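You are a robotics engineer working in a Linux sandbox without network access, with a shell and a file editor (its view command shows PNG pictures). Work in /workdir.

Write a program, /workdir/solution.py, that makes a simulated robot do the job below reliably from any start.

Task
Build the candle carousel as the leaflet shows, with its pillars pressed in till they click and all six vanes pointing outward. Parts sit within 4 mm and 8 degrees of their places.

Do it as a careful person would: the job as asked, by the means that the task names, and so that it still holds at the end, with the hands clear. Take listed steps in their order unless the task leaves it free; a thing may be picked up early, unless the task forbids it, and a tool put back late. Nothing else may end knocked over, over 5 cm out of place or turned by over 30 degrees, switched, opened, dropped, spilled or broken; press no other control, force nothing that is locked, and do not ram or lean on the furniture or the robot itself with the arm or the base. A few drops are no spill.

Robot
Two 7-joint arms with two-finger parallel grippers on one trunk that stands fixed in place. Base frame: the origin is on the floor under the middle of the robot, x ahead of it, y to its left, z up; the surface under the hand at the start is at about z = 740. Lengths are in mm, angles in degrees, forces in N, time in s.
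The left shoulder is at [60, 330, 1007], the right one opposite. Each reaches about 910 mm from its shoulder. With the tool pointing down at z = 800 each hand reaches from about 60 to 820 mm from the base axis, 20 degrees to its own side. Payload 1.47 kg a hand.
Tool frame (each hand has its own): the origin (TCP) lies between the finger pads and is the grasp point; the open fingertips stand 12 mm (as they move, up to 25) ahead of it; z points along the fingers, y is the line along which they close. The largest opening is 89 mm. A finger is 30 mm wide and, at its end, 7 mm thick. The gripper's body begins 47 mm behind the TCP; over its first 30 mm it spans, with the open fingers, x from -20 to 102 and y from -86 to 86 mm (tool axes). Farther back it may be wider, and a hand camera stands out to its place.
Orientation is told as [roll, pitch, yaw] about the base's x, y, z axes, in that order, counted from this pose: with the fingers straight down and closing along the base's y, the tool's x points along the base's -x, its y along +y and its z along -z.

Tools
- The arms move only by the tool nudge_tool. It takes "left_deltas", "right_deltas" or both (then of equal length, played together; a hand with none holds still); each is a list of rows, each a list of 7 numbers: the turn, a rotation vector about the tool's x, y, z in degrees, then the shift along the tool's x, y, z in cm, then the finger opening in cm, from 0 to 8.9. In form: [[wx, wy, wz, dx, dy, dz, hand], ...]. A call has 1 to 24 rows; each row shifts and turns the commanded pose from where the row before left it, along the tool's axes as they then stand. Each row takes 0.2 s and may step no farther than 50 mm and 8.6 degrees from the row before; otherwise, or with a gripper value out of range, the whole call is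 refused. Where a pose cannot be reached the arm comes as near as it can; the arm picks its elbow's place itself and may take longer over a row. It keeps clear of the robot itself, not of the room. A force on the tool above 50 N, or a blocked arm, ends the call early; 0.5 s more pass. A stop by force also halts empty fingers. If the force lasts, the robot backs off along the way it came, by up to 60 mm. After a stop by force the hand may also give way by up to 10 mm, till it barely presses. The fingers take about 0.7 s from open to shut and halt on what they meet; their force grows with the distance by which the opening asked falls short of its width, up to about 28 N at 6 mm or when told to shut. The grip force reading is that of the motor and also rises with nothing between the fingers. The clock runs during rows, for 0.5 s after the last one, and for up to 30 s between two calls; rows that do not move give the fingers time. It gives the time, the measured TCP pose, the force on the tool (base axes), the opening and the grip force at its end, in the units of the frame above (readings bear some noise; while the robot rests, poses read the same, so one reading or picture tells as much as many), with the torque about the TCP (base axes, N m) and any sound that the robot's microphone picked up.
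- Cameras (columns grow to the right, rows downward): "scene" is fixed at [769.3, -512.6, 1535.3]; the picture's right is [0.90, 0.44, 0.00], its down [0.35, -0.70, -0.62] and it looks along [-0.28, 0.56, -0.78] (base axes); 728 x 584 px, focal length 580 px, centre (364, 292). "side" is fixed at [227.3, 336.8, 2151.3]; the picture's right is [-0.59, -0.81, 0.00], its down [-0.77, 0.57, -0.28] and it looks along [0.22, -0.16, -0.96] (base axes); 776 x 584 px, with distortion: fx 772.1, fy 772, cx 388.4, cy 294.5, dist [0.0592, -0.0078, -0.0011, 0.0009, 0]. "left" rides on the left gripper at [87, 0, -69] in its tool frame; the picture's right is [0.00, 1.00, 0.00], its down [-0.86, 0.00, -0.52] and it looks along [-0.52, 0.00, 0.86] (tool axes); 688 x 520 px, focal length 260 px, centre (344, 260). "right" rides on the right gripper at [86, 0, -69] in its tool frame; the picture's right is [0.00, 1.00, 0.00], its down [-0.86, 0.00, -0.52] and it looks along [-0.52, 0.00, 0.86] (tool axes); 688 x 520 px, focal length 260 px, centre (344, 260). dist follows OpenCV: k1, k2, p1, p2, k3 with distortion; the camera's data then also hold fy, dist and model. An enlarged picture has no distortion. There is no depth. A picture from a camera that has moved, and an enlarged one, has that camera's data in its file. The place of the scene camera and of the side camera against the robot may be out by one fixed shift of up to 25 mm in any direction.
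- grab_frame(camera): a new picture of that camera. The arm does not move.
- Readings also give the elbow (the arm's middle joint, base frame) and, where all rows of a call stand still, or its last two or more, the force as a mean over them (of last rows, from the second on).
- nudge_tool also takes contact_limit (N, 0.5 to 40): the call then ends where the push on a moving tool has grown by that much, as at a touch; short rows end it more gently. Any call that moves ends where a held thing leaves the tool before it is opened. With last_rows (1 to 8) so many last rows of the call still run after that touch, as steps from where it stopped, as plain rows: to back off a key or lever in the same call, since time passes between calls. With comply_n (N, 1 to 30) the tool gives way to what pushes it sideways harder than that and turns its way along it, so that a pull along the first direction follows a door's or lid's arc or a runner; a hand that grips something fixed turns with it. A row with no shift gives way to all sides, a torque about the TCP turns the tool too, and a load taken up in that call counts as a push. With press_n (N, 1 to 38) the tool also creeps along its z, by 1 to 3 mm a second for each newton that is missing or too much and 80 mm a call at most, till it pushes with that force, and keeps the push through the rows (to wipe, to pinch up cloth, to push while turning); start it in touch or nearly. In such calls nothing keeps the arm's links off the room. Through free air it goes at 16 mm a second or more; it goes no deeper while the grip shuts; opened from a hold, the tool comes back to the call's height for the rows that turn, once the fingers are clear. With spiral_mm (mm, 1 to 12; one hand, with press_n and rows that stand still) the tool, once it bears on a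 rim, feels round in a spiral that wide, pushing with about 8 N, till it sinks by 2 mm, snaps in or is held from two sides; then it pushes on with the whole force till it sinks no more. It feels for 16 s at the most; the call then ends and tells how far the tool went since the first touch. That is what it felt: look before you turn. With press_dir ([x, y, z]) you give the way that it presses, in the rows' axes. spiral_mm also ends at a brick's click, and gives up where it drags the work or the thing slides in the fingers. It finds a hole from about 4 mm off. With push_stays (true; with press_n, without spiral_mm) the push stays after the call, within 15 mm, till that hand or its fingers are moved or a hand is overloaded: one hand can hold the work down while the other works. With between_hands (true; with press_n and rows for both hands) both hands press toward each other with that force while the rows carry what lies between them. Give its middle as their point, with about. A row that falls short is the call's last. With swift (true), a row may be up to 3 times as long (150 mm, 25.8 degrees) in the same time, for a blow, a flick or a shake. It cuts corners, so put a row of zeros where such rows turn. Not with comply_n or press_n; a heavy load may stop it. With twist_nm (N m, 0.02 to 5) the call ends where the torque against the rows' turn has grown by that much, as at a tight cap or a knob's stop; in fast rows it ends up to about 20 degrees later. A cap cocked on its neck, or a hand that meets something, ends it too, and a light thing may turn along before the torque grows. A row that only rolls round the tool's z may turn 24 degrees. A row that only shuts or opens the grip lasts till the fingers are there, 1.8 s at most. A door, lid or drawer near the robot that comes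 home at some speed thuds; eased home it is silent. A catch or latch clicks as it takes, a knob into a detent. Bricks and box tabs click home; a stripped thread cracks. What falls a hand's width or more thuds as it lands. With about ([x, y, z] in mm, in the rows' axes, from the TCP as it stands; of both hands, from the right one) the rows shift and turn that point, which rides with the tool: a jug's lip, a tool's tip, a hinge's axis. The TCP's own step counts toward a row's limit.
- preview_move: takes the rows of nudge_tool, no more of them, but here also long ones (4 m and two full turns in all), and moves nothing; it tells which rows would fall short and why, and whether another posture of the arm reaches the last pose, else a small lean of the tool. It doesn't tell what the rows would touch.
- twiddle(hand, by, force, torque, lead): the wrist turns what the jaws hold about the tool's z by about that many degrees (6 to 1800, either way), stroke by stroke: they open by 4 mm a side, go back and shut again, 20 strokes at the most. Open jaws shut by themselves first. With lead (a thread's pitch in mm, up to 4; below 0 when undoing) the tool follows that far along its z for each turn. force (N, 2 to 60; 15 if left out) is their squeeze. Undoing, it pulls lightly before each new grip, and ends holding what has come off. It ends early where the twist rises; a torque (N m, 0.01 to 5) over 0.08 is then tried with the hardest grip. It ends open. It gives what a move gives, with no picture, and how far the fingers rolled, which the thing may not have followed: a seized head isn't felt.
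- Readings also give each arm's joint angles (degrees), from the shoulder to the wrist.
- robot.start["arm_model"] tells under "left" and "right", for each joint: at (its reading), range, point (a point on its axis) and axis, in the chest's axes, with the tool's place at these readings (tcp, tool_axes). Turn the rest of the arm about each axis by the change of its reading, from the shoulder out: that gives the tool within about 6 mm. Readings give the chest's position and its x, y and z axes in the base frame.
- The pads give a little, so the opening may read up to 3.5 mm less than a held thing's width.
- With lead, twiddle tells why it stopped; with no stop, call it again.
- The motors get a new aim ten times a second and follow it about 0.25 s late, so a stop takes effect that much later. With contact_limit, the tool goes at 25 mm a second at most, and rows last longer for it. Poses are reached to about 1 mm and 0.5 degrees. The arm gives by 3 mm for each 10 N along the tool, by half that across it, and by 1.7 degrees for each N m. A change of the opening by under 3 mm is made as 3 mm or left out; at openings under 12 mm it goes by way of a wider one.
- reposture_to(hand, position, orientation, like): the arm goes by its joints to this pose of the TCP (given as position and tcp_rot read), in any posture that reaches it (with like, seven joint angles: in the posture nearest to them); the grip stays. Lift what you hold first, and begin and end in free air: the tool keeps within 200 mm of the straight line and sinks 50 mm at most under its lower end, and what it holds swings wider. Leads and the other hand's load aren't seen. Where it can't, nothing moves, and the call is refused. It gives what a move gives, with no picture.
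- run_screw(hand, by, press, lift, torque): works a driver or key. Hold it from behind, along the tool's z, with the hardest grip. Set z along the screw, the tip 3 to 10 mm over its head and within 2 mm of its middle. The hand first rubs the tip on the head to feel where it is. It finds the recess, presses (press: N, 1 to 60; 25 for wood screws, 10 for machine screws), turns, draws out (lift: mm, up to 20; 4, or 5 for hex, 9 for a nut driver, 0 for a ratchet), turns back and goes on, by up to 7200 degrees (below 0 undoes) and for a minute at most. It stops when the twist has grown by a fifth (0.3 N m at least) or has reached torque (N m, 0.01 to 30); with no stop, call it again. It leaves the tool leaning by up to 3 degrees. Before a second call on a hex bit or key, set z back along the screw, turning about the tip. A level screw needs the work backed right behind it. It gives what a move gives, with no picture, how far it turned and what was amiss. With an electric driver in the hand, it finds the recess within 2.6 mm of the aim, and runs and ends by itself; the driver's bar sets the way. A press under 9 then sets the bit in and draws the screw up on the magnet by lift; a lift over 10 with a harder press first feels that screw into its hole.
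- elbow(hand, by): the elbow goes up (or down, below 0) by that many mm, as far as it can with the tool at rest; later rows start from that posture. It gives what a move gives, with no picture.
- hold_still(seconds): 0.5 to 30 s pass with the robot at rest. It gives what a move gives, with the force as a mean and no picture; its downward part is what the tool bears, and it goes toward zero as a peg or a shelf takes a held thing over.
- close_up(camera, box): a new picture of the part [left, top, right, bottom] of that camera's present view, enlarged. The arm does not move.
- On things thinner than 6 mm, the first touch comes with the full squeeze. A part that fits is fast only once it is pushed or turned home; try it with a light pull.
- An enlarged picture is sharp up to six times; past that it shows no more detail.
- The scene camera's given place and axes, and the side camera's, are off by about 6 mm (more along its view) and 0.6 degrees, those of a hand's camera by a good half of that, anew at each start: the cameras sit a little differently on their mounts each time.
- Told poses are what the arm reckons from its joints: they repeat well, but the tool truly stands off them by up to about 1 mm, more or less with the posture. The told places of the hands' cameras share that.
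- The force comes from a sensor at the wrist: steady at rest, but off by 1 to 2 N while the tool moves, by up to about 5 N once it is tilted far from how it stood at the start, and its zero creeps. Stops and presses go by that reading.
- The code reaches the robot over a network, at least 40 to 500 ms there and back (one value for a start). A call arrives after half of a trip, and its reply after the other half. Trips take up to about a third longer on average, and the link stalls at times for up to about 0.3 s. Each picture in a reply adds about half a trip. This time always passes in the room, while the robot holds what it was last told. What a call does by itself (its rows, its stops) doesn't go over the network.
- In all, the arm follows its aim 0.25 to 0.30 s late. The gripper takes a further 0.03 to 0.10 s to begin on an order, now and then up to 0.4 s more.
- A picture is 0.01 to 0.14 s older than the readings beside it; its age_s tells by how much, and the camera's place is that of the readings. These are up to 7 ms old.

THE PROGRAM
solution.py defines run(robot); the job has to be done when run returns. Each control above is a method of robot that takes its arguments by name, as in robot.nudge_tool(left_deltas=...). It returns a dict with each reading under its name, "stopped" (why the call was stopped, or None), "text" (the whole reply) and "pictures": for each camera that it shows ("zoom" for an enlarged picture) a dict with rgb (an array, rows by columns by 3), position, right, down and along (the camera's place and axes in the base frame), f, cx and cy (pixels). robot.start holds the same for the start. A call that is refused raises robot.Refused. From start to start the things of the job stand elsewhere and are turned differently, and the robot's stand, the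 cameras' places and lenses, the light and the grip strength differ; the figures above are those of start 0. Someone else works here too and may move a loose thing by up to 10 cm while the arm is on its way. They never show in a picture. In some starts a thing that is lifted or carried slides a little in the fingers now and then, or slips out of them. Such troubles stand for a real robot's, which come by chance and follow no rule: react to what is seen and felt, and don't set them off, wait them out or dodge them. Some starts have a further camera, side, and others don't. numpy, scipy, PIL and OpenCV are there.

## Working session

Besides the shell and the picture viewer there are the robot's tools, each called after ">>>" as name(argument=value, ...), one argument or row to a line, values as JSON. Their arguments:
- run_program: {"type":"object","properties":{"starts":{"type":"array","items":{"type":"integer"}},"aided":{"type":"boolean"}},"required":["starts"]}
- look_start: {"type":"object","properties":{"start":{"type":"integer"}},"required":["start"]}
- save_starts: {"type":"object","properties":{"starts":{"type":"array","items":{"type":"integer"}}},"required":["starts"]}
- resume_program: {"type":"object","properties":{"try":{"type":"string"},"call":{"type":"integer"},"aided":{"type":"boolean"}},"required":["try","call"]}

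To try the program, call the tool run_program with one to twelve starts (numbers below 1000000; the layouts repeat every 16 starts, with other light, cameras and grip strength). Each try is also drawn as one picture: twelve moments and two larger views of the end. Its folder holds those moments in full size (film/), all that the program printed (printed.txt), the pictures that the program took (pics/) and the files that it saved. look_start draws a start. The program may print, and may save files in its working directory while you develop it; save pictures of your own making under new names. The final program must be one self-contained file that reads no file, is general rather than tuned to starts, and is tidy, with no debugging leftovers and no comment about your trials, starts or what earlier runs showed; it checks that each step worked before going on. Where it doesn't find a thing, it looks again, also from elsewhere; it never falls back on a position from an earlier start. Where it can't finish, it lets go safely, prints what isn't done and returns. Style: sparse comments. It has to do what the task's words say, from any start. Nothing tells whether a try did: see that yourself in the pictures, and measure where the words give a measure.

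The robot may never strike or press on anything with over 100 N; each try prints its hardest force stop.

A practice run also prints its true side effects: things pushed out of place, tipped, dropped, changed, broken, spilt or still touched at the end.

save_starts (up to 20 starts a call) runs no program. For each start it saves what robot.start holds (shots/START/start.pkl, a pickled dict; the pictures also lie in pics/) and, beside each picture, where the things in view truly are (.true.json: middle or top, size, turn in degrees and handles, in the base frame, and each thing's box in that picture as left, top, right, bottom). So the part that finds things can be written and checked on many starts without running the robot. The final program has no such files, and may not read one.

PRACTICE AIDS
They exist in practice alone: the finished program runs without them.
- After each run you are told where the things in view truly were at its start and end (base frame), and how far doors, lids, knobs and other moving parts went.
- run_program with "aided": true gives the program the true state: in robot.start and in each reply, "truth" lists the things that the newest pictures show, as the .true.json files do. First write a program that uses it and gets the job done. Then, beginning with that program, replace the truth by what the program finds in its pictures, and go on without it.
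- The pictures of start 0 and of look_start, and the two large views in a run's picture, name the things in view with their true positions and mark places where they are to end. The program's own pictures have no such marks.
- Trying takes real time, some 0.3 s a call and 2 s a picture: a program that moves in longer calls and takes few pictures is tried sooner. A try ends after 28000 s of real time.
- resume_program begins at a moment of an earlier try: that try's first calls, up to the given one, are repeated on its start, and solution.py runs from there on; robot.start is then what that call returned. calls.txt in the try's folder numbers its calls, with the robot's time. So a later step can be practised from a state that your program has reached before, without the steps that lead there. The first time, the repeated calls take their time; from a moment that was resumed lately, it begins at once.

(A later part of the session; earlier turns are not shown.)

>>> run_program(
  starts=[0,5,7,8,9,11,13,14],
)

```text
start 0: the program ran to its end; ended at 1157 s after 527 calls; force stops 0; side effects: none; picture: runs/016_start0/film.png
truly, at the start (base frame, mm): carousel base middle [589.0, 113.0, 758.0], turned -99.0 degrees; green turntable middle [744.0, 315.0, 816.0], turned -178.0 degrees; red toadstool middle [421.0, 543.0, 763.0], turned 126.0 degrees; red toadstool middle [487.0, 565.0, 763.0], turned -70.0 degrees; red toadstool middle [406.0, 297.0, 750.0], turned 54.0 degrees; carousel top plate middle [635.0, 482.0, 777.0], turned -90.0 degrees; red fan hub middle [442.0, 455.0, 774.0], turned 128.0 degrees; fan vane middle [468.0, -103.0, 763.0], turned -87.0 degrees; fan vane middle [447.0, -232.0, 755.0], turned -51.0 degrees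; fan vane middle [538.0, -100.0, 763.0], turned -87.0 degrees; fan vane middle [544.0, -214.0, 763.0], turned -87.0 degrees; fan vane middle [608.0, -96.0, 763.0], turned -87.0 degrees; fan vane middle [615.0, -285.0, 755.0], turned 61.0 degrees; thin red candle middle [520.0, 520.0, 779.0], turned -90.0 degrees; thin red candle middle [520.0, 462.0, 779.0], turned -90.0 degrees; thin red candle middle [456.0, 352.0, 779.0], turned -90.0 degrees
truly, at the end (base frame, mm): carousel base middle [589.0, 113.0, 758.0], turned -99.0 degrees; green turntable middle [589.0, 113.0, 827.0], turned 49.0 degrees; red toadstool middle [615.0, 122.0, 787.0], turned 35.0 degrees; red toadstool middle [583.0, 86.0, 787.0], turned 47.0 degrees; red toadstool middle [567.0, 131.0, 787.0], turned 174.0 degrees; carousel top plate middle [589.0, 112.0, 876.0], turned 81.0 degrees; red fan hub middle [589.0, 113.0, 913.0], turned 116.0 degrees; fan vane middle [525.0, 118.0, 912.0], turned 176.0 degrees; fan vane middle [617.0, 55.0, 912.0], turned -64.0 degrees; fan vane middle [625.0, 166.0, 912.0], turned 56.0 degrees; fan vane middle [560.0, 171.0, 912.0], turned 116.0 degrees; fan vane middle [553.0, 60.0, 912.0], turned -124.0 degrees; fan vane middle [653.0, 108.0, 912.0], turned -4.0 degrees; thin red candle middle [603.0, 200.0, 797.0], turned -96.0 degrees; thin red candle middle [574.0, 26.0, 797.0], turned 35.0 degrees; thin red candle middle [502.0, 128.0, 797.0], turned 160.0 degrees
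cpu 185 calls 527 pics 82

start 5: the program ran to its end; ended at 1153 s after 573 calls; force stops 0; side effects: none; picture: runs/016_start5/film.png
truly, at the start (base frame, mm): carousel base middle [588.0, 35.0, 758.0], turned -104.0 degrees; green turntable middle [656.0, 277.0, 823.0], turned -84.0 degrees; red toadstool middle [410.0, 243.0, 750.0], turned -88.0 degrees; red toadstool middle [392.0, 389.0, 750.0], turned -96.0 degrees; red toadstool middle [417.0, 185.0, 763.0], turned 122.0 degrees; carousel top plate middle [621.0, 418.0, 777.0], turned -84.0 degrees; red fan hub middle [538.0, 274.0, 774.0], turned -84.0 degrees; fan vane middle [436.0, -218.0, 755.0], turned -38.0 degrees; fan vane middle [432.0, -361.0, 755.0], turned -61.0 degrees; fan vane middle [526.0, -196.0, 763.0], turned -88.0 degrees; fan vane middle [531.0, -311.0, 763.0], turned -88.0 degrees; fan vane middle [596.0, -194.0, 763.0], turned -88.0 degrees; fan vane middle [601.0, -308.0, 763.0], turned -88.0 degrees; thin red candle middle [502.0, 443.0, 779.0], turned -84.0 degrees; thin red candle middle [508.0, 385.0, 779.0], turned -84.0 degrees; thin red candle middle [457.0, 269.0, 779.0], turned -84.0 degrees
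truly, at the end (base frame, mm): carousel base middle [588.0, 35.0, 758.0], turned -104.0 degrees; green turntable middle [588.0, 34.0, 827.0], turned 178.0 degrees; red toadstool middle [564.0, 49.0, 787.0], turned 24.0 degrees; red toadstool middle [587.0, 7.0, 787.0], turned 144.0 degrees; red toadstool middle [613.0, 47.0, 787.0], turned 129.0 degrees; carousel top plate middle [589.0, 35.0, 876.0], turned 166.0 degrees; red fan hub middle [588.0, 35.0, 913.0], turned -78.0 degrees; fan vane middle [600.0, -28.0, 912.0], turned -78.0 degrees; fan vane middle [649.0, 14.0, 912.0], turned -18.0 degrees; fan vane middle [575.0, 98.0, 912.0], turned 102.0 degrees; fan vane middle [636.0, 77.0, 912.0], turned 42.0 degrees; fan vane middle [527.0, 55.0, 912.0], turned 162.0 degrees; fan vane middle [540.0, -8.0, 912.0], turned -138.0 degrees; thin red candle middle [566.0, -51.0, 797.0], turned 69.0 degrees; thin red candle middle [610.0, 120.0, 797.0], turned -25.0 degrees; thin red candle middle [673.0, 13.0, 797.0], turned 132.0 degrees
 180.5 c99 p19 !! the turntable was not made out in the hand
cpu 240 calls 573 pics 85

start 7: the program ran to its end; ended at 1159 s after 600 calls; force stops 0; side effects: none; picture: runs/016_start7/film.png
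truly, at the start (base frame, mm): carousel base middle [444.0, 97.0, 758.0], turned -113.0 degrees; green turntable middle [555.0, 338.0, 823.0], turned -90.0 degrees; red toadstool middle [395.0, 568.0, 763.0], turned -47.0 degrees; red toadstool middle [327.0, 569.0, 763.0], turned -73.0 degrees; red toadstool middle [275.0, 399.0, 763.0], turned -119.0 degrees; carousel top plate middle [535.0, 482.0, 777.0], turned -90.0 degrees; red fan hub middle [438.0, 348.0, 774.0], turned -90.0 degrees; fan vane middle [358.0, -154.0, 763.0], turned -83.0 degrees; fan vane middle [325.0, -289.0, 750.0], turned 77.0 degrees; fan vane middle [428.0, -145.0, 763.0], turned -83.0 degrees; fan vane middle [442.0, -259.0, 763.0], turned -83.0 degrees; fan vane middle [497.0, -136.0, 763.0], turned -83.0 degrees; fan vane middle [512.0, -250.0, 763.0], turned -83.0 degrees; thin red candle middle [420.0, 520.0, 779.0], turned -90.0 degrees; thin red candle middle [420.0, 462.0, 779.0], turned -90.0 degrees; thin red candle middle [356.0, 352.0, 779.0], turned -90.0 degrees
truly, at the end (base frame, mm): carousel base middle [444.0, 97.0, 758.0], turned -113.0 degrees; green turntable middle [444.0, 97.0, 827.0], turned -114.0 degrees; red toadstool middle [470.0, 86.0, 787.0], turned -140.0 degrees; red toadstool middle [441.0, 125.0, 787.0], turned -101.0 degrees; red toadstool middle [422.0, 80.0, 787.0], turned -3.0 degrees; carousel top plate middle [444.0, 97.0, 876.0], turned 157.0 degrees; red fan hub middle [444.0, 97.0, 913.0], turned 29.0 degrees; fan vane middle [387.0, 66.0, 912.0], turned -151.0 degrees; fan vane middle [499.0, 64.0, 912.0], turned -31.0 degrees; fan vane middle [443.0, 33.0, 912.0], turned -91.0 degrees; fan vane middle [500.0, 128.0, 912.0], turned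 29.0 degrees; fan vane middle [445.0, 161.0, 912.0], turned 89.0 degrees; fan vane middle [389.0, 130.0, 912.0], turned 149.0 degrees; thin red candle middle [409.0, 16.0, 797.0], turned -111.0 degrees; thin red candle middle [364.0, 132.0, 797.0], turned 76.0 degrees; thin red candle middle [480.0, 178.0, 797.0], turned -17.0 degrees
 181.1 c127 p20 !! no free way for the right hand
 200.1 c142 p20 !! no free way for the right hand
 312.1 c185 p26 !! the toadstool is no longer where it was
cpu 209 calls 600 pics 89

start 8: the program ran to its end; ended at 635 s after 305 calls; force stops 0; side effects: none; picture: runs/016_start8/film.png
truly, at the start (base frame, mm): carousel base middle [465.0, 51.0, 758.0], turned -82.0 degrees; green turntable middle [532.0, 284.0, 823.0], turned -90.0 degrees; red toadstool middle [338.0, 467.0, 772.0], turned -90.0 degrees; red toadstool middle [338.0, 409.0, 772.0], turned -90.0 degrees; red toadstool middle [298.0, 410.0, 763.0], turned 79.0 degrees; carousel top plate middle [513.0, 428.0, 777.0], turned -90.0 degrees; red fan hub middle [435.0, 306.0, 774.0], turned 89.0 degrees; fan vane middle [328.0, -208.0, 763.0], turned -98.0 degrees; fan vane middle [313.0, -322.0, 763.0], turned -98.0 degrees; fan vane middle [398.0, -217.0, 763.0], turned -98.0 degrees; fan vane middle [379.0, -410.0, 755.0], turned 39.0 degrees; fan vane middle [467.0, -227.0, 763.0], turned -98.0 degrees; fan vane middle [407.0, -138.0, 752.0], turned 168.0 degrees; thin red candle middle [398.0, 467.0, 779.0], turned -90.0 degrees; thin red candle middle [398.0, 409.0, 779.0], turned -90.0 degrees; thin red candle middle [333.0, 299.0, 779.0], turned -90.0 degrees
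truly, at the end (base frame, mm): carousel base middle [466.0, 52.0, 758.0], turned -81.0 degrees; green turntable middle [466.0, 52.0, 827.0], turned -123.0 degrees; red toadstool middle [441.0, 39.0, 787.0], turned 166.0 degrees; red toadstool middle [468.0, 80.0, 787.0], turned -2.0 degrees; red toadstool middle [489.0, 36.0, 787.0], turned 22.0 degrees; carousel top plate middle [512.0, 427.0, 777.0], turned -90.0 degrees; red fan hub middle [435.0, 305.0, 774.0], turned 89.0 degrees; fan vane middle [328.0, -208.0, 763.0], turned -98.0 degrees; fan vane middle [313.0, -322.0, 763.0], turned -98.0 degrees; fan vane middle [398.0, -218.0, 763.0], turned -98.0 degrees; fan vane middle [379.0, -410.0, 755.0], turned 39.0 degrees; fan vane middle [467.0, -227.0, 763.0], turned -98.0 degrees; fan vane middle [407.0, -138.0, 752.0], turned 168.0 degrees; thin red candle middle [397.0, 466.0, 779.0], turned -90.0 degrees; thin red candle middle [397.0, 408.0, 779.0], turned -90.0 degrees; thin red candle middle [333.0, 298.0, 779.0], turned -90.0 degrees
 583.5 c281 p45 !! a pillar did not click
 600.5 c289 p46 !! a pillar did not click
 617.5 c297 p47 !! a pillar did not click
 634.4 c305 p48 !! a pillar did not click
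cpu 124 calls 305 pics 49

start 9: the program did not end by itself; ended at 137 s after 90 calls; force stops 0; side effects: none; picture: runs/016_start9/film.png
truly, at the start (base frame, mm): carousel base middle [504.0, 135.0, 758.0], turned -87.0 degrees; green turntable middle [566.0, 321.0, 823.0], turned -93.0 degrees; red toadstool middle [410.0, 570.0, 750.0], turned 171.0 degrees; red toadstool middle [316.0, 507.0, 763.0], turned 25.0 degrees; red toadstool middle [317.0, 295.0, 763.0], turned 127.0 degrees; carousel top plate middle [554.0, 465.0, 777.0], turned -93.0 degrees; red fan hub middle [449.0, 337.0, 774.0], turned -93.0 degrees; fan vane middle [339.0, -58.0, 752.0], turned 15.0 degrees; fan vane middle [350.0, -250.0, 763.0], turned -97.0 degrees; fan vane middle [434.0, -144.0, 763.0], turned -97.0 degrees; fan vane middle [420.0, -258.0, 763.0], turned -97.0 degrees; fan vane middle [503.0, -153.0, 763.0], turned -97.0 degrees; fan vane middle [489.0, -267.0, 763.0], turned -97.0 degrees; thin red candle middle [441.0, 510.0, 779.0], turned -93.0 degrees; thin red candle middle [438.0, 452.0, 779.0], turned -93.0 degrees; thin red candle middle [368.0, 346.0, 779.0], turned -93.0 degrees
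truly, at the end (base frame, mm): carousel base middle [504.0, 135.0, 758.0], turned -87.0 degrees; green turntable middle [566.0, 321.0, 823.0], turned -93.0 degrees; red toadstool middle [410.0, 570.0, 750.0], turned 171.0 degrees; red toadstool middle [316.0, 507.0, 763.0], turned 25.0 degrees; red toadstool middle [317.0, 295.0, 763.0], turned 127.0 degrees; carousel top plate middle [554.0, 465.0, 777.0], turned -93.0 degrees; red fan hub middle [449.0, 337.0, 774.0], turned -93.0 degrees; fan vane middle [339.0, -58.0, 752.0], turned 15.0 degrees; fan vane middle [350.0, -250.0, 763.0], turned -97.0 degrees; fan vane middle [434.0, -144.0, 763.0], turned -97.0 degrees; fan vane middle [420.0, -258.0, 763.0], turned -97.0 degrees; fan vane middle [503.0, -153.0, 763.0], turned -97.0 degrees; fan vane middle [489.0, -267.0, 763.0], turned -97.0 degrees; thin red candle middle [441.0, 510.0, 779.0], turned -93.0 degrees; thin red candle middle [438.0, 452.0, 779.0], turned -93.0 degrees; thin red candle middle [368.0, 346.0, 779.0], turned -93.0 degrees

start 11: the program ran to its end; ended at 1156 s after 549 calls; force stops 0; side effects: none; picture: runs/016_start11/film.png
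truly, at the start (base frame, mm): carousel base middle [556.0, 105.0, 758.0], turned -92.0 degrees; green turntable middle [638.0, 355.0, 823.0], turned -81.0 degrees; red toadstool middle [416.0, 503.0, 772.0], turned -81.0 degrees; red toadstool middle [367.0, 438.0, 763.0], turned -120.0 degrees; red toadstool middle [435.0, 388.0, 772.0], turned -81.0 degrees; carousel top plate middle [595.0, 494.0, 777.0], turned -81.0 degrees; red fan hub middle [521.0, 346.0, 774.0], turned -81.0 degrees; fan vane middle [393.0, -37.0, 752.0], turned 7.0 degrees; fan vane middle [379.0, -236.0, 755.0], turned -57.0 degrees; fan vane middle [483.0, -131.0, 763.0], turned -94.0 degrees; fan vane middle [475.0, -246.0, 763.0], turned -94.0 degrees; fan vane middle [553.0, -136.0, 763.0], turned -94.0 degrees; fan vane middle [544.0, -251.0, 763.0], turned -94.0 degrees; thin red candle middle [476.0, 513.0, 779.0], turned -81.0 degrees; thin red candle middle [485.0, 455.0, 779.0], turned -81.0 degrees; thin red candle middle [440.0, 337.0, 779.0], turned -81.0 degrees
truly, at the end (base frame, mm): carousel base middle [556.0, 106.0, 758.0], turned -93.0 degrees; green turntable middle [556.0, 106.0, 827.0], turned 19.0 degrees; red toadstool middle [537.0, 85.0, 787.0], turned -154.0 degrees; red toadstool middle [547.0, 132.0, 787.0], turned -20.0 degrees; red toadstool middle [583.0, 100.0, 787.0], turned 12.0 degrees; carousel top plate middle [556.0, 105.0, 876.0], turned -3.0 degrees; red fan hub middle [556.0, 106.0, 913.0], turned -169.0 degrees; fan vane middle [535.0, 45.0, 912.0], turned -109.0 degrees; fan vane middle [493.0, 93.0, 912.0], turned -169.0 degrees; fan vane middle [598.0, 57.0, 912.0], turned -49.0 degrees; fan vane middle [514.0, 154.0, 912.0], turned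 131.0 degrees; fan vane middle [619.0, 118.0, 912.0], turned 11.0 degrees; fan vane middle [577.0, 166.0, 912.0], turned 71.0 degrees; thin red candle middle [644.0, 102.0, 797.0], turned -23.0 degrees; thin red candle middle [560.0, 194.0, 797.0], turned 91.0 degrees; thin red candle middle [468.0, 110.0, 797.0], turned 146.0 degrees
 806.4 c381 p61 !! the hub is no longer where it was
cpu 174 calls 549 pics 87

start 13: the program ran to its end; ended at 749 s after 383 calls; force stops 0; side effects: pyramid candle2 is still touched; picture: runs/016_start13/film.png
truly, at the start (base frame, mm): carousel base middle [650.0, 99.0, 758.0], turned -91.0 degrees; green turntable middle [716.0, 324.0, 823.0], turned -90.0 degrees; red toadstool middle [541.0, 569.0, 763.0], turned -104.0 degrees; red toadstool middle [522.0, 449.0, 772.0], turned -90.0 degrees; red toadstool middle [467.0, 534.0, 763.0], turned -139.0 degrees; carousel top plate middle [697.0, 468.0, 777.0], turned -90.0 degrees; red fan hub middle [598.0, 304.0, 774.0], turned -23.0 degrees; fan vane middle [487.0, -69.0, 755.0], turned 21.0 degrees; fan vane middle [527.0, -286.0, 755.0], turned 75.0 degrees; fan vane middle [647.0, -323.0, 752.0], turned 152.0 degrees; fan vane middle [594.0, -215.0, 763.0], turned -88.0 degrees; fan vane middle [660.0, -97.0, 763.0], turned -88.0 degrees; fan vane middle [664.0, -212.0, 763.0], turned -88.0 degrees; thin red candle middle [583.0, 507.0, 779.0], turned -90.0 degrees; thin red candle middle [582.0, 449.0, 779.0], turned -90.0 degrees; thin red candle middle [517.0, 339.0, 779.0], turned -90.0 degrees
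truly, at the end (base frame, mm): carousel base middle [650.0, 99.0, 758.0], turned -91.0 degrees; green turntable middle [650.0, 99.0, 827.0], turned 104.0 degrees; red toadstool middle [669.0, 79.0, 787.0], turned 13.0 degrees; red toadstool middle [623.0, 92.0, 787.0], turned 68.0 degrees; red toadstool middle [657.0, 126.0, 787.0], turned 179.0 degrees; carousel top plate middle [650.0, 99.0, 876.0], turned 179.0 degrees; red fan hub middle [597.0, 303.0, 774.0], turned -23.0 degrees; fan vane middle [487.0, -69.0, 755.0], turned 21.0 degrees; fan vane middle [527.0, -286.0, 755.0], turned 75.0 degrees; fan vane middle [647.0, -323.0, 752.0], turned 152.0 degrees; fan vane middle [594.0, -215.0, 763.0], turned -88.0 degrees; fan vane middle [660.0, -97.0, 763.0], turned -88.0 degrees; fan vane middle [664.0, -212.0, 763.0], turned -88.0 degrees; thin red candle middle [648.0, 10.0, 797.0], turned -104.0 degrees; thin red candle middle [651.0, 187.0, 797.0], turned 59.0 degrees; thin red candle middle [475.0, 167.0, 1019.0], turned -178.0 degrees
 736.7 c374 p58 !! no free way for the left hand
 740.3 c377 p58 !! no free way for the left hand
 744.5 c380 p58 !! no free way for the left hand
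 748.7 c383 p58 !! no free way for the left hand
cpu 170 calls 383 pics 59

start 14: the program ran to its end; ended at 401 s after 254 calls; force stops 0; side effects: pyramid toadstool1 is still touched; picture: runs/016_start14/film.png
truly, at the start (base frame, mm): carousel base middle [570.0, 144.0, 758.0], turned -81.0 degrees; green turntable middle [632.0, 365.0, 823.0], turned -93.0 degrees; red toadstool middle [402.0, 482.0, 763.0], turned 179.0 degrees; red toadstool middle [413.0, 679.0, 750.0], turned -162.0 degrees; red toadstool middle [509.0, 619.0, 763.0], turned -11.0 degrees; carousel top plate middle [618.0, 510.0, 777.0], turned -93.0 degrees; red fan hub middle [515.0, 381.0, 774.0], turned -93.0 degrees; fan vane middle [375.0, -106.0, 752.0], turned 57.0 degrees; fan vane middle [405.0, -210.0, 763.0], turned -102.0 degrees; fan vane middle [497.0, -112.0, 763.0], turned -102.0 degrees; fan vane middle [474.0, -224.0, 763.0], turned -102.0 degrees; fan vane middle [566.0, -126.0, 763.0], turned -102.0 degrees; fan vane middle [542.0, -239.0, 763.0], turned -102.0 degrees; thin red candle middle [505.0, 553.0, 779.0], turned -93.0 degrees; thin red candle middle [503.0, 495.0, 779.0], turned -93.0 degrees; thin red candle middle [434.0, 389.0, 779.0], turned -93.0 degrees
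truly, at the end (base frame, mm): carousel base middle [571.0, 144.0, 758.0], turned -81.0 degrees; green turntable middle [571.0, 143.0, 827.0], turned -150.0 degrees; red toadstool middle [402.0, 482.0, 763.0], turned 179.0 degrees; red toadstool middle [587.0, 168.0, 808.0], turned 126.0 degrees; red toadstool middle [509.0, 619.0, 763.0], turned -11.0 degrees; carousel top plate middle [618.0, 510.0, 777.0], turned -93.0 degrees; red fan hub middle [515.0, 381.0, 774.0], turned -93.0 degrees; fan vane middle [375.0, -106.0, 752.0], turned 57.0 degrees; fan vane middle [405.0, -210.0, 763.0], turned -102.0 degrees; fan vane middle [497.0, -112.0, 763.0], turned -102.0 degrees; fan vane middle [474.0, -224.0, 763.0], turned -102.0 degrees; fan vane middle [566.0, -126.0, 763.0], turned -102.0 degrees; fan vane middle [542.0, -239.0, 763.0], turned -102.0 degrees; thin red candle middle [505.0, 553.0, 779.0], turned -93.0 degrees; thin red candle middle [503.0, 495.0, 779.0], turned -93.0 degrees; thin red candle middle [434.0, 389.0, 779.0], turned -93.0 degrees
 251.6 c147 p23 !! the toadstool did not go in
 317.7 c187 p24 !! the toadstool did not go in
 360.2 c221 p25 !! the toadstool did not go in
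 401.0 c254 p26 !! the toadstool did not go in
cpu 93 calls 254 pics 27
```

```bash
cd /workdir; ls runs/016_start9 runs/016_start9/pics | head -40; cat runs/016_start9/printed.txt; tail -5 runs/016_start9/calls.txt; echo; tail -32 runs/016_start8/debug.txt
```

```text
runs/016_start9:
calls.txt
film
film.png
pics
printed.txt
solution.py

runs/016_start9/pics:
000_left.json
000_left.png
000_right.json
000_right.png
000_scene.json
000_scene.png
000_side.json
000_side.png
005_left.json
005_left.png
010_right.json
010_right.png
019_zoom.json
019_zoom.png
025_zoom.json
025_zoom.png
031_zoom.json
031_zoom.png
036_zoom.json
036_zoom.png
042_zoom.json
042_zoom.png
048_zoom.json
048_zoom.png
054_zoom.json
054_zoom.png
059_zoom.json
059_zoom.png
068_zoom.json
068_zoom.png
074_zoom.json
86 126.1 s preview_move
87 131.7 s nudge_tool
88 135.0 s nudge_tool
89 136.2 s hold_still
90 136.4 s close_up

 546.0 c263 p43 touch True 1.23
 548.6 c264 p43 heard snap
 548.6 c264 p43 press 22.20 snap None -0.27 [-3.2 -3.6 22.7]
 556.3 c270 p44 carousel 0.86 [-0.3  0.  -0.3] [-0.1 -0.  -0.1]
 556.3 c270 p44 turntable 0.69 [ 0.1  0.1 -0.2] [-0.2  0.2  2. ]
 561.6 c271 p44 touch True 1.57
 564.2 c272 p44 heard snap
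 564.2 c272 p44 press 22.20 snap None 0.17 [-3.6 -4.3 22.6]
 571.0 c277 p45 carousel 0.84 [-0.3 -0.4 -0.6] [-0.  0. -0.]
 571.0 c277 p45 turntable 0.70 [ 0.2  0.2 -0.1] [0.  0.5 0. ]
 576.3 c278 p45 touch True 0.51
 578.9 c279 p45 press 22.20 None None 0.41 [-6.6 -6.2 22.6]
 581.5 c280 p45 press 37.00 None None 0.21 [-8.7 -8.8 35.9]
 583.5 c281 p45 !! a pillar did not click
 587.9 c285 p46 carousel 0.85 [ 0.3  0.1 -0.5] [-0. -0.  0.]
 587.9 c285 p46 turntable 0.65 [ 0.2  0.1 -0.1] [-0.1  0.5 -0. ]
 593.3 c286 p46 touch True 0.41
 595.9 c287 p46 press 22.20 None None 0.31 [-7.  -5.1 22.6]
 598.4 c288 p46 press 37.00 None None 0.61 [-9.1 -8.3 37.5]
 600.5 c289 p46 !! a pillar did not click
 604.8 c293 p47 carousel 0.84 [-0.  -0.1 -0.6] [-0.  -0.   0.1]
 604.8 c293 p47 turntable 0.69 [ 0.1  0.2 -0.1] [-0.1  0.2  0.1]
 610.3 c294 p47 touch True 0.59
 612.9 c295 p47 press 22.20 None None 0.09 [-6.5 -4.7 22.6]
 615.5 c296 p47 press 37.00 None None 0.39 [-9.3 -7.9 37.4]
 617.5 c297 p47 !! a pillar did not click
 621.8 c301 p48 carousel 0.85 [ 0.4 -0.  -0.7] [-0. -0.  0.]
 621.8 c301 p48 turntable 0.70 [ 0.2  0.3 -0.1] [0.2 0.5 0. ]
 627.2 c302 p48 touch True 0.71
 629.8 c303 p48 press 22.20 None None 0.21 [-7.  -5.5 22.3]
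 632.4 c304 p48 press 37.00 None None 0.41 [-9.3 -9.1 37.1]
 634.4 c305 p48 !! a pillar did not click
```

```bash
cd /workdir && tail -22 runs/016_start13/debug.txt; echo; cat runs/016_start14/debug.txt | cut -c1-170 | head -70
```

```text
 703.9 c359 p56 down 0 True -0.02 [-0.1 -0.4  0.8] [0. 0. 0.] [  0.3  -0.1 -16. ]
 707.7 c363 p57 carousel 0.87 [-0.1 -0.1 -0.7] [-0.2  0.1 -0. ]
 707.7 c363 p57 turntable 0.62 [ 0.2 -0.3 -0.1] [-0.2  0.5 41.9]
 707.7 c363 p57 check 0.94 [-0.   0.1  0.1] [0.1 0.1 0. ]
 707.7 c363 p57 PLAN candle left 3.94 13.80 [516. 344. 820.   6.   1. -79.] False
 721.6 c368 p58 pick candle 0.96 [-1.  -0.1 -0. ] [0.2 0.2 0. ]
 725.6 c369 p58 close False 0.52
 726.6 c370 p58 width 13.70 [ 0.1 -0.4  0.7]
 728.7 c371 p58 seating left 2.52
 728.7 c371 p58 unwind left [  3.   7.  -3. 128.  -9.  46. 108.] [515. 344. 853.   7.   1. -79.] [743.  98. 868.  -0.  -7. 179.]
 736.7 c374 p58 !! no free way for the left hand
 736.7 c374 p58 seating left 7.51
 736.7 c374 p58 unwind left [ 15.  -5.   5. 107.   0.  78.  20.] [ 486.  170. 1060.    0.   -0.  179.] [743.  98. 868.  -0.  -7. 179.]
 740.3 c377 p58 !! no free way for the left hand
 740.3 c377 p58 seating left 12.26
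 740.3 c377 p58 handover inf
 740.3 c377 p58 unwind left [ 15.  -5.   5. 107.   0.  78.  20.] [ 486.  170. 1060.    0.   -0.  179.] [743.  96. 868.  -2.  -7. 164.]
 744.5 c380 p58 !! no free way for the left hand
 744.5 c380 p58 seating left 15.29
 744.5 c380 p58 handover inf
 744.5 c380 p58 unwind left [ 16.  -5.   5. 107.   0.  78.   4.] [ 485.  170. 1060.    0.    0.  164.] [ 743.   99.  868.    2.   -7. -166.]
 748.7 c383 p58 !! no free way for the left hand

 110.0 c81 p17 PLAN turntable left 0.86 5.00 [ 632.  366.  858.   -0.    0. -167.] False
 149.1 c87 p18 pick turntable 0.72 [ 0.9 -0.   0. ] [ 0.7 -0.3  0.5]
 153.2 c88 p18 close False 0.24
 154.3 c89 p18 width 5.50 [-0.2 -0.2  0.2]
 156.3 c90 p18 seating left 0.48
 160.9 c94 p19 carousel 0.84 [ 0.2 -0.5  0.3] [ 0. -0. -0.]
 160.9 c94 p19 held 0.74 [0.2 0.2 0.1] [-0.1 -0.3  0.7]
 169.5 c97 p19 down 0 True -3.37 [ 0.  -0.3  0.6] [0. 0. 0.] [  0.1  -0.1 -17.4]
 173.7 c101 p20 carousel 0.73 [-0.2 -0.2 -0.2] [ 0.1 -0.1 -0. ]
 173.7 c101 p20 turntable 0.67 [ 0.5  0.3 -0.3] [ 0.3 -0.5 -0.2]
 173.7 c101 p20 check 0.73 [-0.4  0.  -1.1] [ 0.2 -0.3 -0.1]
 173.7 c101 p20 PLAN toadstool left 8.64 24.00 [417. 666. 776.  18.   6. 119.] False
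 185.6 c105 p21 pick toadstool 0.78 [ 1.1  1.6 -0.2] [-1.  -0.5 -1. ]
 189.7 c106 p21 close False 0.48
 190.8 c107 p21 width 24.40 [0.  0.2 0.1]
 192.9 c108 p21 seating left 4.54
 202.7 c113 p22 carousel 0.69 [1.  0.7 0.4] [0.1 0.2 0.5]
 202.7 c113 p22 turntable 0.66 [ 0.6 -0.  -0.3] [-0.2 -0.5  0.2]
 202.7 c113 p22 held 0.72 [ 0.3  0.9 -0.1] [ 0.4 11.3  2. ]
 205.7 c116 p23 carousel 0.68 [0.  0.2 0.2] [ 0.   0.2 -0.1]
 205.7 c116 p23 turntable 0.65 [ 0.6  0.1 -0.3] [-0.1 -0.4 -0.1]
 205.7 c116 p23 held 0.83 [ 0.2  0.  -0. ] [0.  0.5 0. ]
 210.9 c119 p23 down 0 True 7.78 [0.1 0.  0.7] [0. 0. 0.] [-0.1 -0.  -0.9]
 216.6 c123 p23 down 1 True 7.78 [0.1 0.1 0.7] [ 0.  -0.5  0. ] [ 0.5 -0.5 -0.9]
 222.1 c127 p23 down 2 True 7.73 [-0.1 -0.1  0.3] [0. 1. 0.] [-0.6  0.6 -1. ]
 227.6 c131 p23 down 3 True 7.59 [ 0.2 -0.1  0.6] [1. 1. 0.] [ 1.   1.1 -1.1]
 229.9 c132 p23 on 7.65 [-0.2  0.1  0.7]
 235.8 c136 p23 down 4 True 7.72 [-0.1  0.3  0.3] [-1.5 -1.5  0. ] [-2.1 -2.2 -1. ]
 241.2 c140 p23 down 5 True 7.78 [0.3 0.2 0.8] [-2.5  0.5  0. ] [-1.8  0.9 -0.9]
 246.9 c144 p23 down 6 True 7.29 [0.4 0.  0.5] [0.5 3.  0. ] [ 0.8  2.4 -1.4]
 249.2 c145 p23 on 7.30 [-0.1  0.   0.4]
 251.6 c147 p23 !! the toadstool did not go in
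 251.6 c147 p23 seating left 3.92
 265.8 c153 p24 carousel 0.65 [-1.6  0.   0.3] [-0.1 -0.1 -0.2]
 265.8 c153 p24 turntable 0.73 [-0.7  0.5 -0.4] [0.6 0.1 0. ]
 265.8 c153 p24 held 0.76 [ 0.3  0.1 -0.2] [ 0.  -0.1  0.2]
 270.8 c156 p24 down 0 True 7.80 [ 0.4 -0.1  0.5] [0. 0. 0.] [-0.2  0.2 -0.9]
 276.2 c160 p24 down 1 True 7.79 [ 0.3 -0.2  0.4] [ 0.5 -0.5  0. ] [ 0.9 -0.6 -0.9]
 281.6 c164 p24 down 2 True 7.58 [ 0.  -0.4  0.8] [-1. -1.  0.] [-1.  -1.  -1.1]
 283.8 c165 p24 on 7.61 [-0.1 -0.3  0.9]
 289.4 c169 p24 down 3 True 7.54 [ 0.3 -0.3  0.7] [-1.  1.  0.] [-1.   1.1 -1.2]
 291.4 c170 p24 on 7.61 [ 0.4 -0.5  1.2]
 296.8 c174 p24 down 4 True 7.61 [ 0.3 -0.4  0.7] [1.  1.5 0. ] [ 1.2  1.4 -1.1]
 299.1 c175 p24 on 7.61 [ 0.2 -0.5  0.9]
 304.7 c179 p24 down 5 True 7.67 [ 0.2 -0.1  0.7] [-3.  0.  0.] [-3.1  0.3 -1.1]
 307.1 c180 p24 on 7.66 [0.2 0.  0.8]
 313.0 c184 p24 down 6 True 7.56 [ 0.3 -0.3  0.5] [-1. -3.  0.] [-0.9 -2.4 -1.2]
 315.3 c185 p24 on 7.39 [-0.1 -0.6  0.9]
 317.7 c187 p24 !! the toadstool did not go in
 317.7 c187 p24 seating left 4.00
 323.1 c192 p25 carousel 0.73 [-0.1 -0.7  0.5] [-0.1 -0.2  0.1]
 323.1 c192 p25 turntable 0.68 [-0.4  0.5 -0.3] [ 0.7  0.1 -1.6]
 323.1 c192 p25 held 0.78 [-0.3  0.1  0.1] [-0.   0.2  0.1]
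 328.0 c195 p25 down 0 True 9.40 [ 0.3 -0.4  0.9] [0. 0. 0.] [-0.7 -0.3  0.7]
 332.9 c199 p25 down 1 True 9.33 [ 0.5 -0.5  0.9] [1.  0.5 0. ] [1.2 0.4 0.6]
 338.1 c203 p25 down 2 True 9.28 [0.6 0.1 0.8] [-0.5  1.5  0. ] [0.4 1.6 0.6]
 342.8 c207 p25 down 3 True 9.50 [ 0.4 -0.1  0.8] [ 0.5 -1.5  0. ] [ 1.1 -2.2  0.8]
 347.7 c211 p25 down 4 True 9.32 [ 0.5 -0.2  0.6] [-2.  1.  0.] [-2.2  1.1  0.6]
 352.6 c215 p25 down 5 True 9.09 [ 0.6 -0.4  0.8] [-2. -2.  0.] [-2.3 -2.3  0.3]
 358.0 c219 p25 down 6 True 9.17 [ 0.4 -0.4  1. ] [ 3.5 -0.5  0. ] [4.1 0.4 0.5]
 360.2 c221 p25 !! the toadstool did not go in
 360.2 c221 p25 seating left 3.97
 364.2 c225 p26 carousel 0.74 [-0.3  0.   0.4] [-0.1 -0.2 -0. ]
 364.2 c225 p26 turntable 0.72 [-0.4  0.4 -0.3] [ 0.6  0.3 -0.1]
 364.2 c225 p26 held 0.80 [ 0.3  0.1 -0. ] [0.1 0.1 0.2]
 369.0 c228 p26 down 0 True 9.50 [ 0.3 -0.1  0.8] [0. 0. 0.] [ 0.4 -0.4  0.8]
 373.7 c232 p26 down 1 True 9.44 [ 0.3 -0.2  0.9] [-0.5  1.   0. ] [-0.1  0.9  0.7]
 378.3 c236 p26 down 2 True 9.42 [ 0.3 -0.1  1.1] [-1.5 -0.5  0. ] [-1.1 -1.2  0.7]
 383.4 c240 p26 down 3 True 9.50 [ 0.3 -0.5  0.8] [-1.5  0.5  0. ] [-1.6  1.3  0.8]
 388.6 c244 p26 down 4 True 9.47 [0.4 0.  0.8] [2.5 0.  0. ] [ 3.1 -0.2  0.8]
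```

```bash
cd /workdir && grep -E "PLAN pillar|down|on |heard|check|touch|press" runs/016_start8/debug.txt | awk '$1>300' | cut -c1-150 | head -40; for s in 0 5 7 11 13; do grep -E "touch|press" runs/016_start$s/debug.txt | cut -c1-100; done
```

```text
 333.5 c167 p28 down 0 True -2.66 [-0.3  0.6  0.8] [0. 0. 0.] [  0.1  -0.9 -11.3]
 338.5 c171 p29 check 0.78 [-0.2  0.1 -0.9] [-1.2 -1.8  0. ]
 338.5 c171 p29 PLAN pillar left 1.67 16.00 [ 538. -208.  863.   -6.  -14.  157.] False
 376.4 c186 p31 down 0 True 1.28 [ 0.  -0.1  0.6] [0. 0. 0.] [ -0.1   0.8 -10.7]
 381.4 c190 p32 check 0.74 [-0.   0.1  0.5] [-0.   0.1 -0. ]
 381.4 c190 p32 PLAN pillar right 1.30 16.00 [ 517. -381.  863.   -0.   -0.  101.] False
 426.7 c207 p34 down 0 True 1.18 [-0.6 -0.4  0.3] [0. 0. 0.] [ -0.5  -0.2 -10.8]
 431.8 c211 p35 check 0.91 [-0.2  0.1  0.4] [ 0.1  0.2 -0.3]
 431.8 c211 p35 PLAN pillar right 1.38 16.00 [ 533. -267.  863.    6.    3.  -60.] False
 464.6 c226 p37 down 0 True 9.25 [-0.7 -0.7 -0.4] [0. 0. 0.] [-0.2  0.8 -2.8]
 469.8 c227 p37 on 0.55 [-1.5 -0.9  0.9]
 474.9 c231 p38 check 0.88 [0.1 0.1 0.3] [-0.  -0.1  0.1]
 474.9 c231 p38 PLAN pillar right 1.38 16.00 [ 524. -324.  863.    5.   -5.   46.] False
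 510.2 c246 p40 down 0 True 10.39 [-0.7 -0.2 -0.6] [0. 0. 0.] [ 0.2  0.1 -1.6]
 515.8 c247 p40 heard snap
 515.8 c247 p40 on -0.01 [-1.2 -0.8 -2.2]
 521.2 c251 p41 check 0.90 [-0.  -0.1 -0.6] [-0.2 -0.   0.2]
 531.6 c256 p42 touch True 1.12
 534.2 c257 p42 heard snap
 534.2 c257 p42 press 22.20 snap None -0.68 [-4.  -4.  22.4]
 546.0 c263 p43 touch True 1.23
 548.6 c264 p43 heard snap
 548.6 c264 p43 press 22.20 snap None -0.27 [-3.2 -3.6 22.7]
 561.6 c271 p44 touch True 1.57
 564.2 c272 p44 heard snap
 564.2 c272 p44 press 22.20 snap None 0.17 [-3.6 -4.3 22.6]
 576.3 c278 p45 touch True 0.51
 578.9 c279 p45 press 22.20 None None 0.41 [-6.6 -6.2 22.6]
 581.5 c280 p45 press 37.00 None None 0.21 [-8.7 -8.8 35.9]
 593.3 c286 p46 touch True 0.41
 595.9 c287 p46 press 22.20 None None 0.31 [-7.  -5.1 22.6]
 598.4 c288 p46 press 37.00 None None 0.61 [-9.1 -8.3 37.5]
 610.3 c294 p47 touch True 0.59
 612.9 c295 p47 press 22.20 None None 0.09 [-6.5 -4.7 22.6]
 615.5 c296 p47 press 37.00 None None 0.39 [-9.3 -7.9 37.4]
 627.2 c302 p48 touch True 0.71
 629.8 c303 p48 press 22.20 None None 0.21 [-7.  -5.5 22.3]
 632.4 c304 p48 press 37.00 None None 0.41 [-9.3 -9.1 37.1]
 538.5 c261 p42 touch True 0.33
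 541.0 c262 p42 press 22.20 snap None -1.37 [-6.2  2.2 22.7]
 552.4 c268 p43 touch True 0.94
 555.0 c269 p43 press 22.20 snap None -0.26 [-5.5  2.4 21.3]
 566.1 c275 p44 touch True 1.63
 568.7 c276 p44 press 22.20 snap None 0.03 [-7.4  4.  22.5]
 579.0 c282 p45 touch True 1.71
 581.6 c283 p45 press 22.20 snap None 0.01 [-6.4  3.1 22.2]
 556.6 c282 p44 touch True -0.70
 558.9 c283 p44 press 22.20 snap None -2.20 [-4.9 -3.6 22. ]
 569.5 c289 p45 touch True 0.19
 571.8 c290 p45 press 22.20 snap None -1.31 [-5.4 -2.5 22.8]
 581.9 c296 p46 touch True 0.32
 584.1 c297 p46 press 22.20 snap None -1.48 [-4.8 -3.5 22.8]
 594.2 c303 p47 touch True 0.45
 596.5 c304 p47 press 22.20 snap None -0.85 [-2.8 -2.3 21.9]
 626.9 c341 p49 touch True 0.26
 629.3 c342 p49 press 22.20 snap None -1.04 [-3.3 -3.9 22. ]
 639.2 c348 p50 touch True 0.74
 641.5 c349 p50 press 22.20 snap None -0.76 [-3.3 -5.9 21.8]
 652.0 c355 p51 touch True 0.90
 654.4 c356 p51 press 22.20 snap None -0.70 [-3.6 -2.6 21.7]
 664.2 c362 p52 touch True 0.78
 666.6 c363 p52 press 22.20 snap None -0.62 [-2.4 -2.5 21.7]
 508.0 c251 p42 touch True 0.55
 510.4 c252 p42 press 22.20 snap None -1.05 [-3.6 -3.4 22.4]
 522.3 c258 p43 touch True 0.65
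 524.8 c259 p43 press 22.20 snap None -0.75 [-5.5 -4.  21.8]
 544.6 c268 p44 touch True 0.38
 547.2 c269 p44 press 22.20 snap None -1.02 [-6.5  2.4 22.4]
 558.9 c275 p45 touch True 0.57
 561.4 c276 p45 press 22.20 snap None -1.13 [-4.4  2.9 22.4]
 497.2 c260 p42 touch True 0.90
 499.4 c261 p42 press 22.20 snap None -0.60 [-6.2  2.1 22.8]
 509.2 c267 p43 touch True 0.62
 511.4 c268 p43 press 22.20 snap None -1.18 [-6.8  2.5 21.8]
 520.3 c274 p44 touch True 1.47
 522.5 c275 p44 press 22.20 snap None -0.23 [-2.7  0.9 21.2]
 531.4 c281 p45 touch True 1.51
 533.6 c282 p45 press 22.20 snap None 0.11 [-6.8  2.  22.9]
```

```bash
cd /workdir && python dev/rv.py 016 14 22 23 24 25
```

```text
(no output)
```

View /workdir/v/a.png

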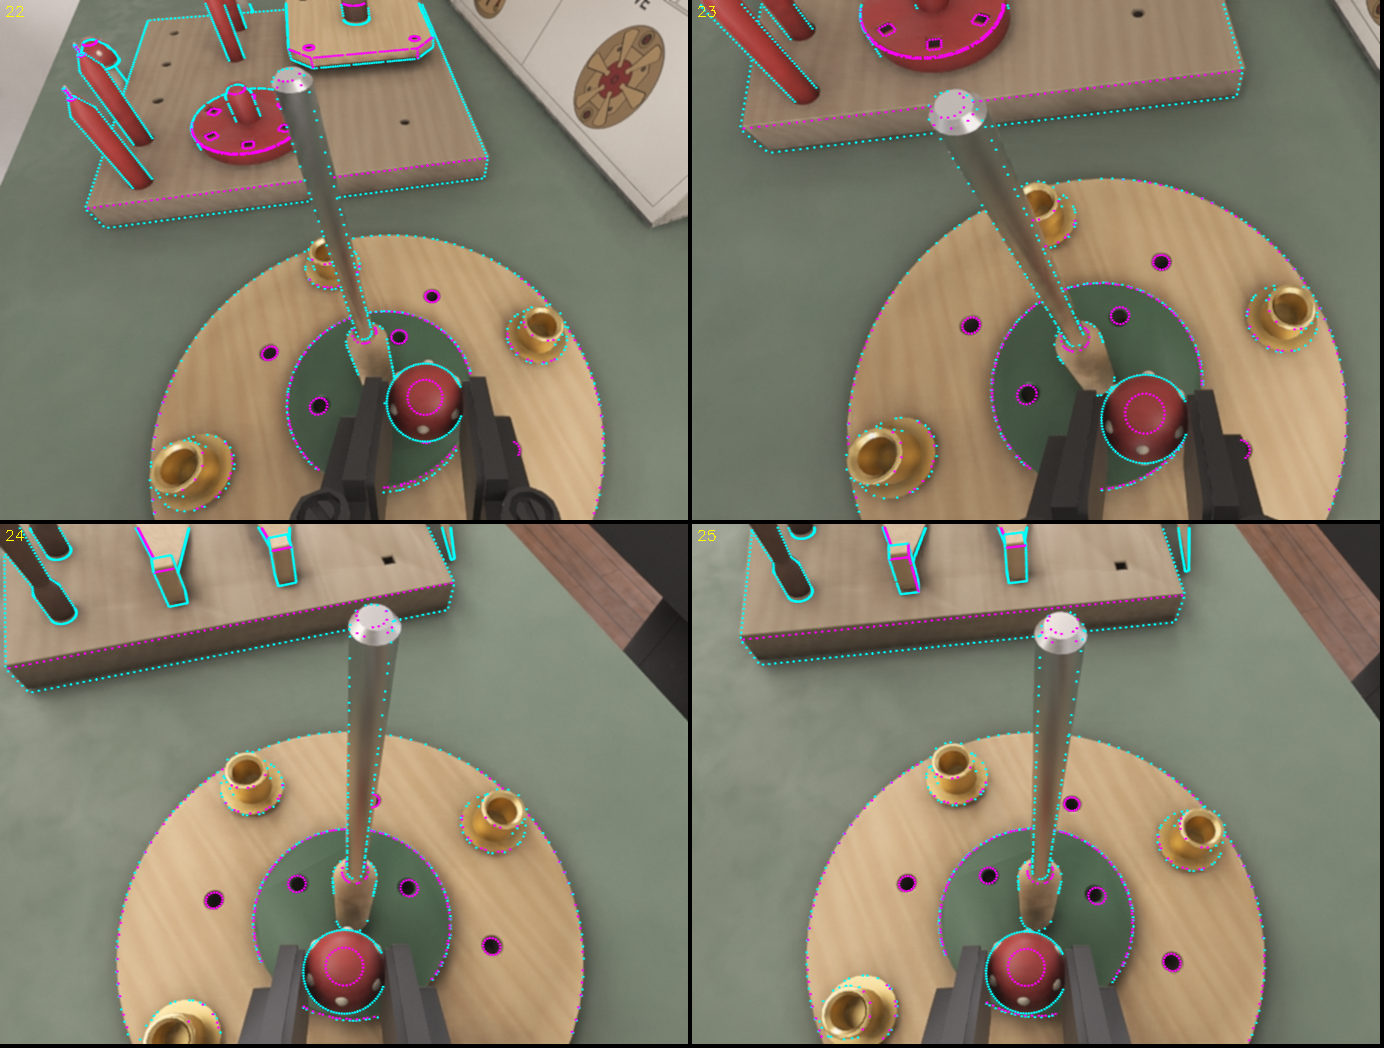

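```bash
cd /workdir && sed -n 1,45p runs/016_start7/debug.txt | grep -vE "carousel|turntable [0-9]" | cut -c1-170; echo; grep -B3 -A8 "!!" runs/016_start11/debug.txt | cut -c1-150; grep -B6 -A8 "!!" runs/016_start5/debug.txt | cut -c1-150; cat dev/rv.py
```

```text
 111.1 c89 p17 PLAN turntable left 0.85 5.00 [ 555.  338.  859.   -0.    0. -179.] False
 127.8 c96 p18 close False 0.79
 129.0 c97 p18 width 5.90 [-0.1 -0.3  0. ]
 131.2 c98 p18 seating left 0.48
 136.3 c102 p19 held 0.79 [-0.1  0.2  0.7] [-0.2 -0.3  0.7]
 144.7 c105 p19 down 0 True -2.49 [0.1 0.2 0.2] [0. 0. 0.] [ -0.5   0.  -16.5]
 149.3 c109 p20 check 0.72 [-0.4  0.1 -1. ] [ 0.  -0.3  0. ]
 149.3 c109 p20 PLAN toadstool right 17.63 15.00 [273. 397. 794.  17. -24.  35.] True
 171.2 c118 p20 unwind right [-167.   29.  136.  114.  -16.   81. -106.] [ 361. -600. 1111.    0.   -8. -100.] [255. 384. 833.  17. -24.  35.]
 181.1 c127 p20 !! no free way for the right hand
 181.1 c127 p20 PLAN toadstool right 18.16 15.00 [ 270.  395.  792.   17.  -24. -145.] True
 181.1 c133 p20 unwind right [ -4. -16.  24. 117.   7.  78. 118.] [ 430. -170. 1060.   -0.    0.   80.] [ 252.  382.  831.   17.  -24. -145.]
 200.1 c142 p20 !! no free way for the right hand
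 200.1 c142 p20 PLAN toadstool right 18.25 15.00 [276. 395. 789.  28.  11. -70.] True
 221.8 c146 p21 pick toadstool 0.74 [0.7 0.2 0. ] [-0.5  0.4 -0. ]
 227.0 c147 p21 close False 2.04
 229.2 c148 p21 width 14.30 [-0.2  0.2 -0.4]
 231.6 c149 p21 seating right inf
 231.6 c149 p21 handover 13.91
 250.9 c155 p22 held 0.84 [-0.   0.1  0.1] [-0.5  0.2 -0.5]
 261.2 c162 p23 take 0.79 [-1.3 -0.1  1.1] [-0.3  0.2 -0.1]
 265.5 c163 p23 close False 0.56
 266.7 c164 p23 width 24.80 [0.2 0.3 0. ]
 271.8 c167 p23 seating left 1.64
 288.8 c174 p24 held 0.83 [-0.2  0.  -0.1] [-0.  -1.2 -0.1]
 296.3 c177 p24 down 0 True -0.92 [0.1 0.1 0.4] [0. 0. 0.] [ 0.2 -0.5 -9.6]
 300.7 c181 p25 check 0.79 [ 0.2  0.1 -1.8] [-0.6  1.4  0. ]
 300.7 c181 p25 PLAN toadstool left 4.28 24.00 [392. 571. 792.  -6.  -3. 117.] False
 312.1 c185 p26 pick toadstool 0.03 [-0.1 -0.4 -0. ] [0. 0. 0.]
 312.1 c185 p26 !! the toadstool is no longer where it was
 329.0 c195 p28 PLAN toadstool left 18.03 15.00 [ 428.  606.  771.   -4.    4. -130.] True
 344.3 c200 p29 pick toadstool 0.85 [-0.4  0.2 -0.6] [ 1.5 -1.3  0.1]
 348.7 c201 p29 close False 0.79
 349.9 c202 p29 width 14.70 [ 0.4  0.2 -0.2]
 352.1 c203 p29 seating left inf
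 352.1 c203 p29 handover 10.92
 362.9 c208 p30 held 0.80 [ 0.7 -0.2 -0.5] [-0.6  0.5 -0.9]

 794.5 c376 p60 check 0.93 [-0.2 -0.1  0.3] [ 0.2  0.2 -0. ]
 794.5 c376 p60 PLAN hub left 0.96 18.00 [ 520.  346.  796.    1.    0. -156.] False
 806.4 c381 p61 pick hub 0.02 [-0.   1.2  0. ] [ 0.1 -0.  -0. ]
 806.4 c381 p61 !! the hub is no longer where it was
 815.9 c389 p63 PLAN hub left 0.96 18.00 [507. 430. 796.   0.  -0. 120.] False
 826.7 c394 p64 pick hub 0.74 [ 1.1 -0.6 -0.2] [-0.8 -0.1  0.7]
 831.3 c395 p64 close False 0.68
 832.6 c396 p64 width 17.80 [1.2 0.2 0.9]
 834.9 c397 p64 seating left 0.48
 840.8 c401 p65 carousel 0.75 [ 0.1 -1.3  0.2] [-0.   0.1 -0. ]
 840.8 c401 p65 turntable 0.13 [-0.  0. -0.] [   0.1   -0.1 -180. ]
 840.8 c401 p65 held 0.66 [-0.   0.1 -0.1] [-0.1  0.2  0.6]
 166.1 c92 p18 pick turntable 0.75 [ 0.6 -0.  -0.3] [-0.4 -0.1 -0.2]
 170.3 c93 p18 close False 0.78
 171.3 c94 p18 width 6.00 [-0.5  0.1  0.2]
 173.4 c95 p18 seating left 0.48
 180.5 c99 p19 carousel 0.90 [-0.6  0.3 -0.1] [ 0.1 -0.   0.1]
 180.5 c99 p19 held 0.44 [ 0.1 -0.2  0.2] [ 0.2  0.2 -0. ]
 180.5 c99 p19 !! the turntable was not made out in the hand
 180.5 c99 p19 seating left 0.48
 190.9 c104 p20 carousel 0.80 [0.  0.3 0. ] [-0.   0.  -0.1]
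 190.9 c104 p20 held 0.48 [-0.7 -0.3 14.8] [0.1 1.2 0.4]
 193.9 c107 p21 carousel 0.85 [ 0.2 -0.2  0.2] [-0.  0. -0.]
 193.9 c107 p21 held 0.70 [ 0.6 -0.1  4.8] [-0.3 -1.9  0.9]
 202.4 c110 p21 down 0 False -3.81 [-0.6  0.3  1.8] [0. 0. 0.] [ -0.   -0.2 -17.8]
 206.4 c114 p22 carousel 0.73 [ 0.2  0.  -0.2] [-0.  0.  0.]
 206.4 c114 p22 turntable 0.65 [ 0.4 -0.6 -0.3] [-0.1 -0.1  0.4]
"""Replay helper for job runs: R=Run(13,10); p=R.pic(22); w=R.world(22,'after')"""
import pickle,glob,sys,time,os
sys.path.insert(0,'/workdir/dev')
from sol import *
import sol
from dv import hcat,vcat
from data import draw, rect
np.set_printoptions(suppress=True,precision=2,linewidth=170)
SH={s.name:s for s in (BASE,TURNTABLE,TOADSTOOL,PILLAR,PLATE,CANDLE,HUB,VANE,BOARD,LEAFLET,CLUTTER)}
class Run:
    def __init__(s,n,start):
        s.d='/workdir/runs/%03d_start%d'%(n,start); s.R=pickle.load(open(s.d+'/rec.pkl','rb'))
        class Rb: start=s.R['start']
        s.job=Job(Rb); s.w=s.job.world; s.w.low,s.w.high=s.R['bounds']; s.arms={a.side:a for a in s.job.arms}
        s.files=sorted((f for f in glob.glob(s.d+'/pics/*.png') if not f.split('/')[-1].startswith('000')),key=lambda f:int(f.split('/')[-1].split('_')[0]))
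        for k,a in s.arms.items(): a.lens=s.R['lens'][k]
        s.log=s.R['log']
    def pic(s,i):
        e=s.R['shots'][i]; a=s.arms[e['side']]; a.tool,a.width=e['tool'],e['width']; a.other.tool,a.other.width=e['other']
        a.tint=next(x['tint'] for x in s.R['shots'][::-1] if x['side']==a.side)
        p=Picture(dict(e['shot'],rgb=cv2.imread(s.files[i])[...,::-1].copy()),a); p.entry=e; return p
    def world(s,i,when='after'):
        st=s.R['end'] if i is None else s.R['shots'][i].get(when) or s.R['shots'][i]['before']
        th=[Thing(SH[n],p) for n,p,*_ in st]
        for a in s.arms.values(): a.held=None
        for t,(n,p,par,seat,hand) in zip(th,st):
            t.parent=None if par is None else th[par]; t.seat=seat; t.hand=hand and s.arms[hand]
            if hand and i is not None:
                a=t.hand; a.held=t; e=s.R['shots'][i]; a.hold=inv(e['tool'] if e['side']==hand else e['other'][0])@p
        s.w.things=th; s.job.eyes.base=s.w.all(BASE)[0]; s.job.eyes.height=s.job.eyes.base.pose[2,3]; return s.w
    def show(s,i,k=1,when='after',box=None,plain=False):
        p=s.pic(i); w=s.world(i,when)
        im=draw(p,[] if plain else [t for t in w.things if t.shape is not LEAFLET],w,k,box(w) if callable(box) else box)
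        cv2.putText(im,str(i),(4,16),0,.5,(0,255,255),1); return im
def held(w,m=25): 
    t=next(t for t in w.things if t.hand); v=apply(t.pose,t.shape.sparse); return np.r_[v,v-m*Z]
if __name__=='__main__':
    r=Run(int(sys.argv[1]),int(sys.argv[2])); ims=[r.show(int(a.rstrip('pb')),1,'before' if 'b' in a else 'after',plain='p' in a) for a in sys.argv[3:]]
    cv2.imwrite('/workdir/v/a.png',vcat([hcat(ims[i:i+2]) for i in range(0,len(ims),2)]))
```

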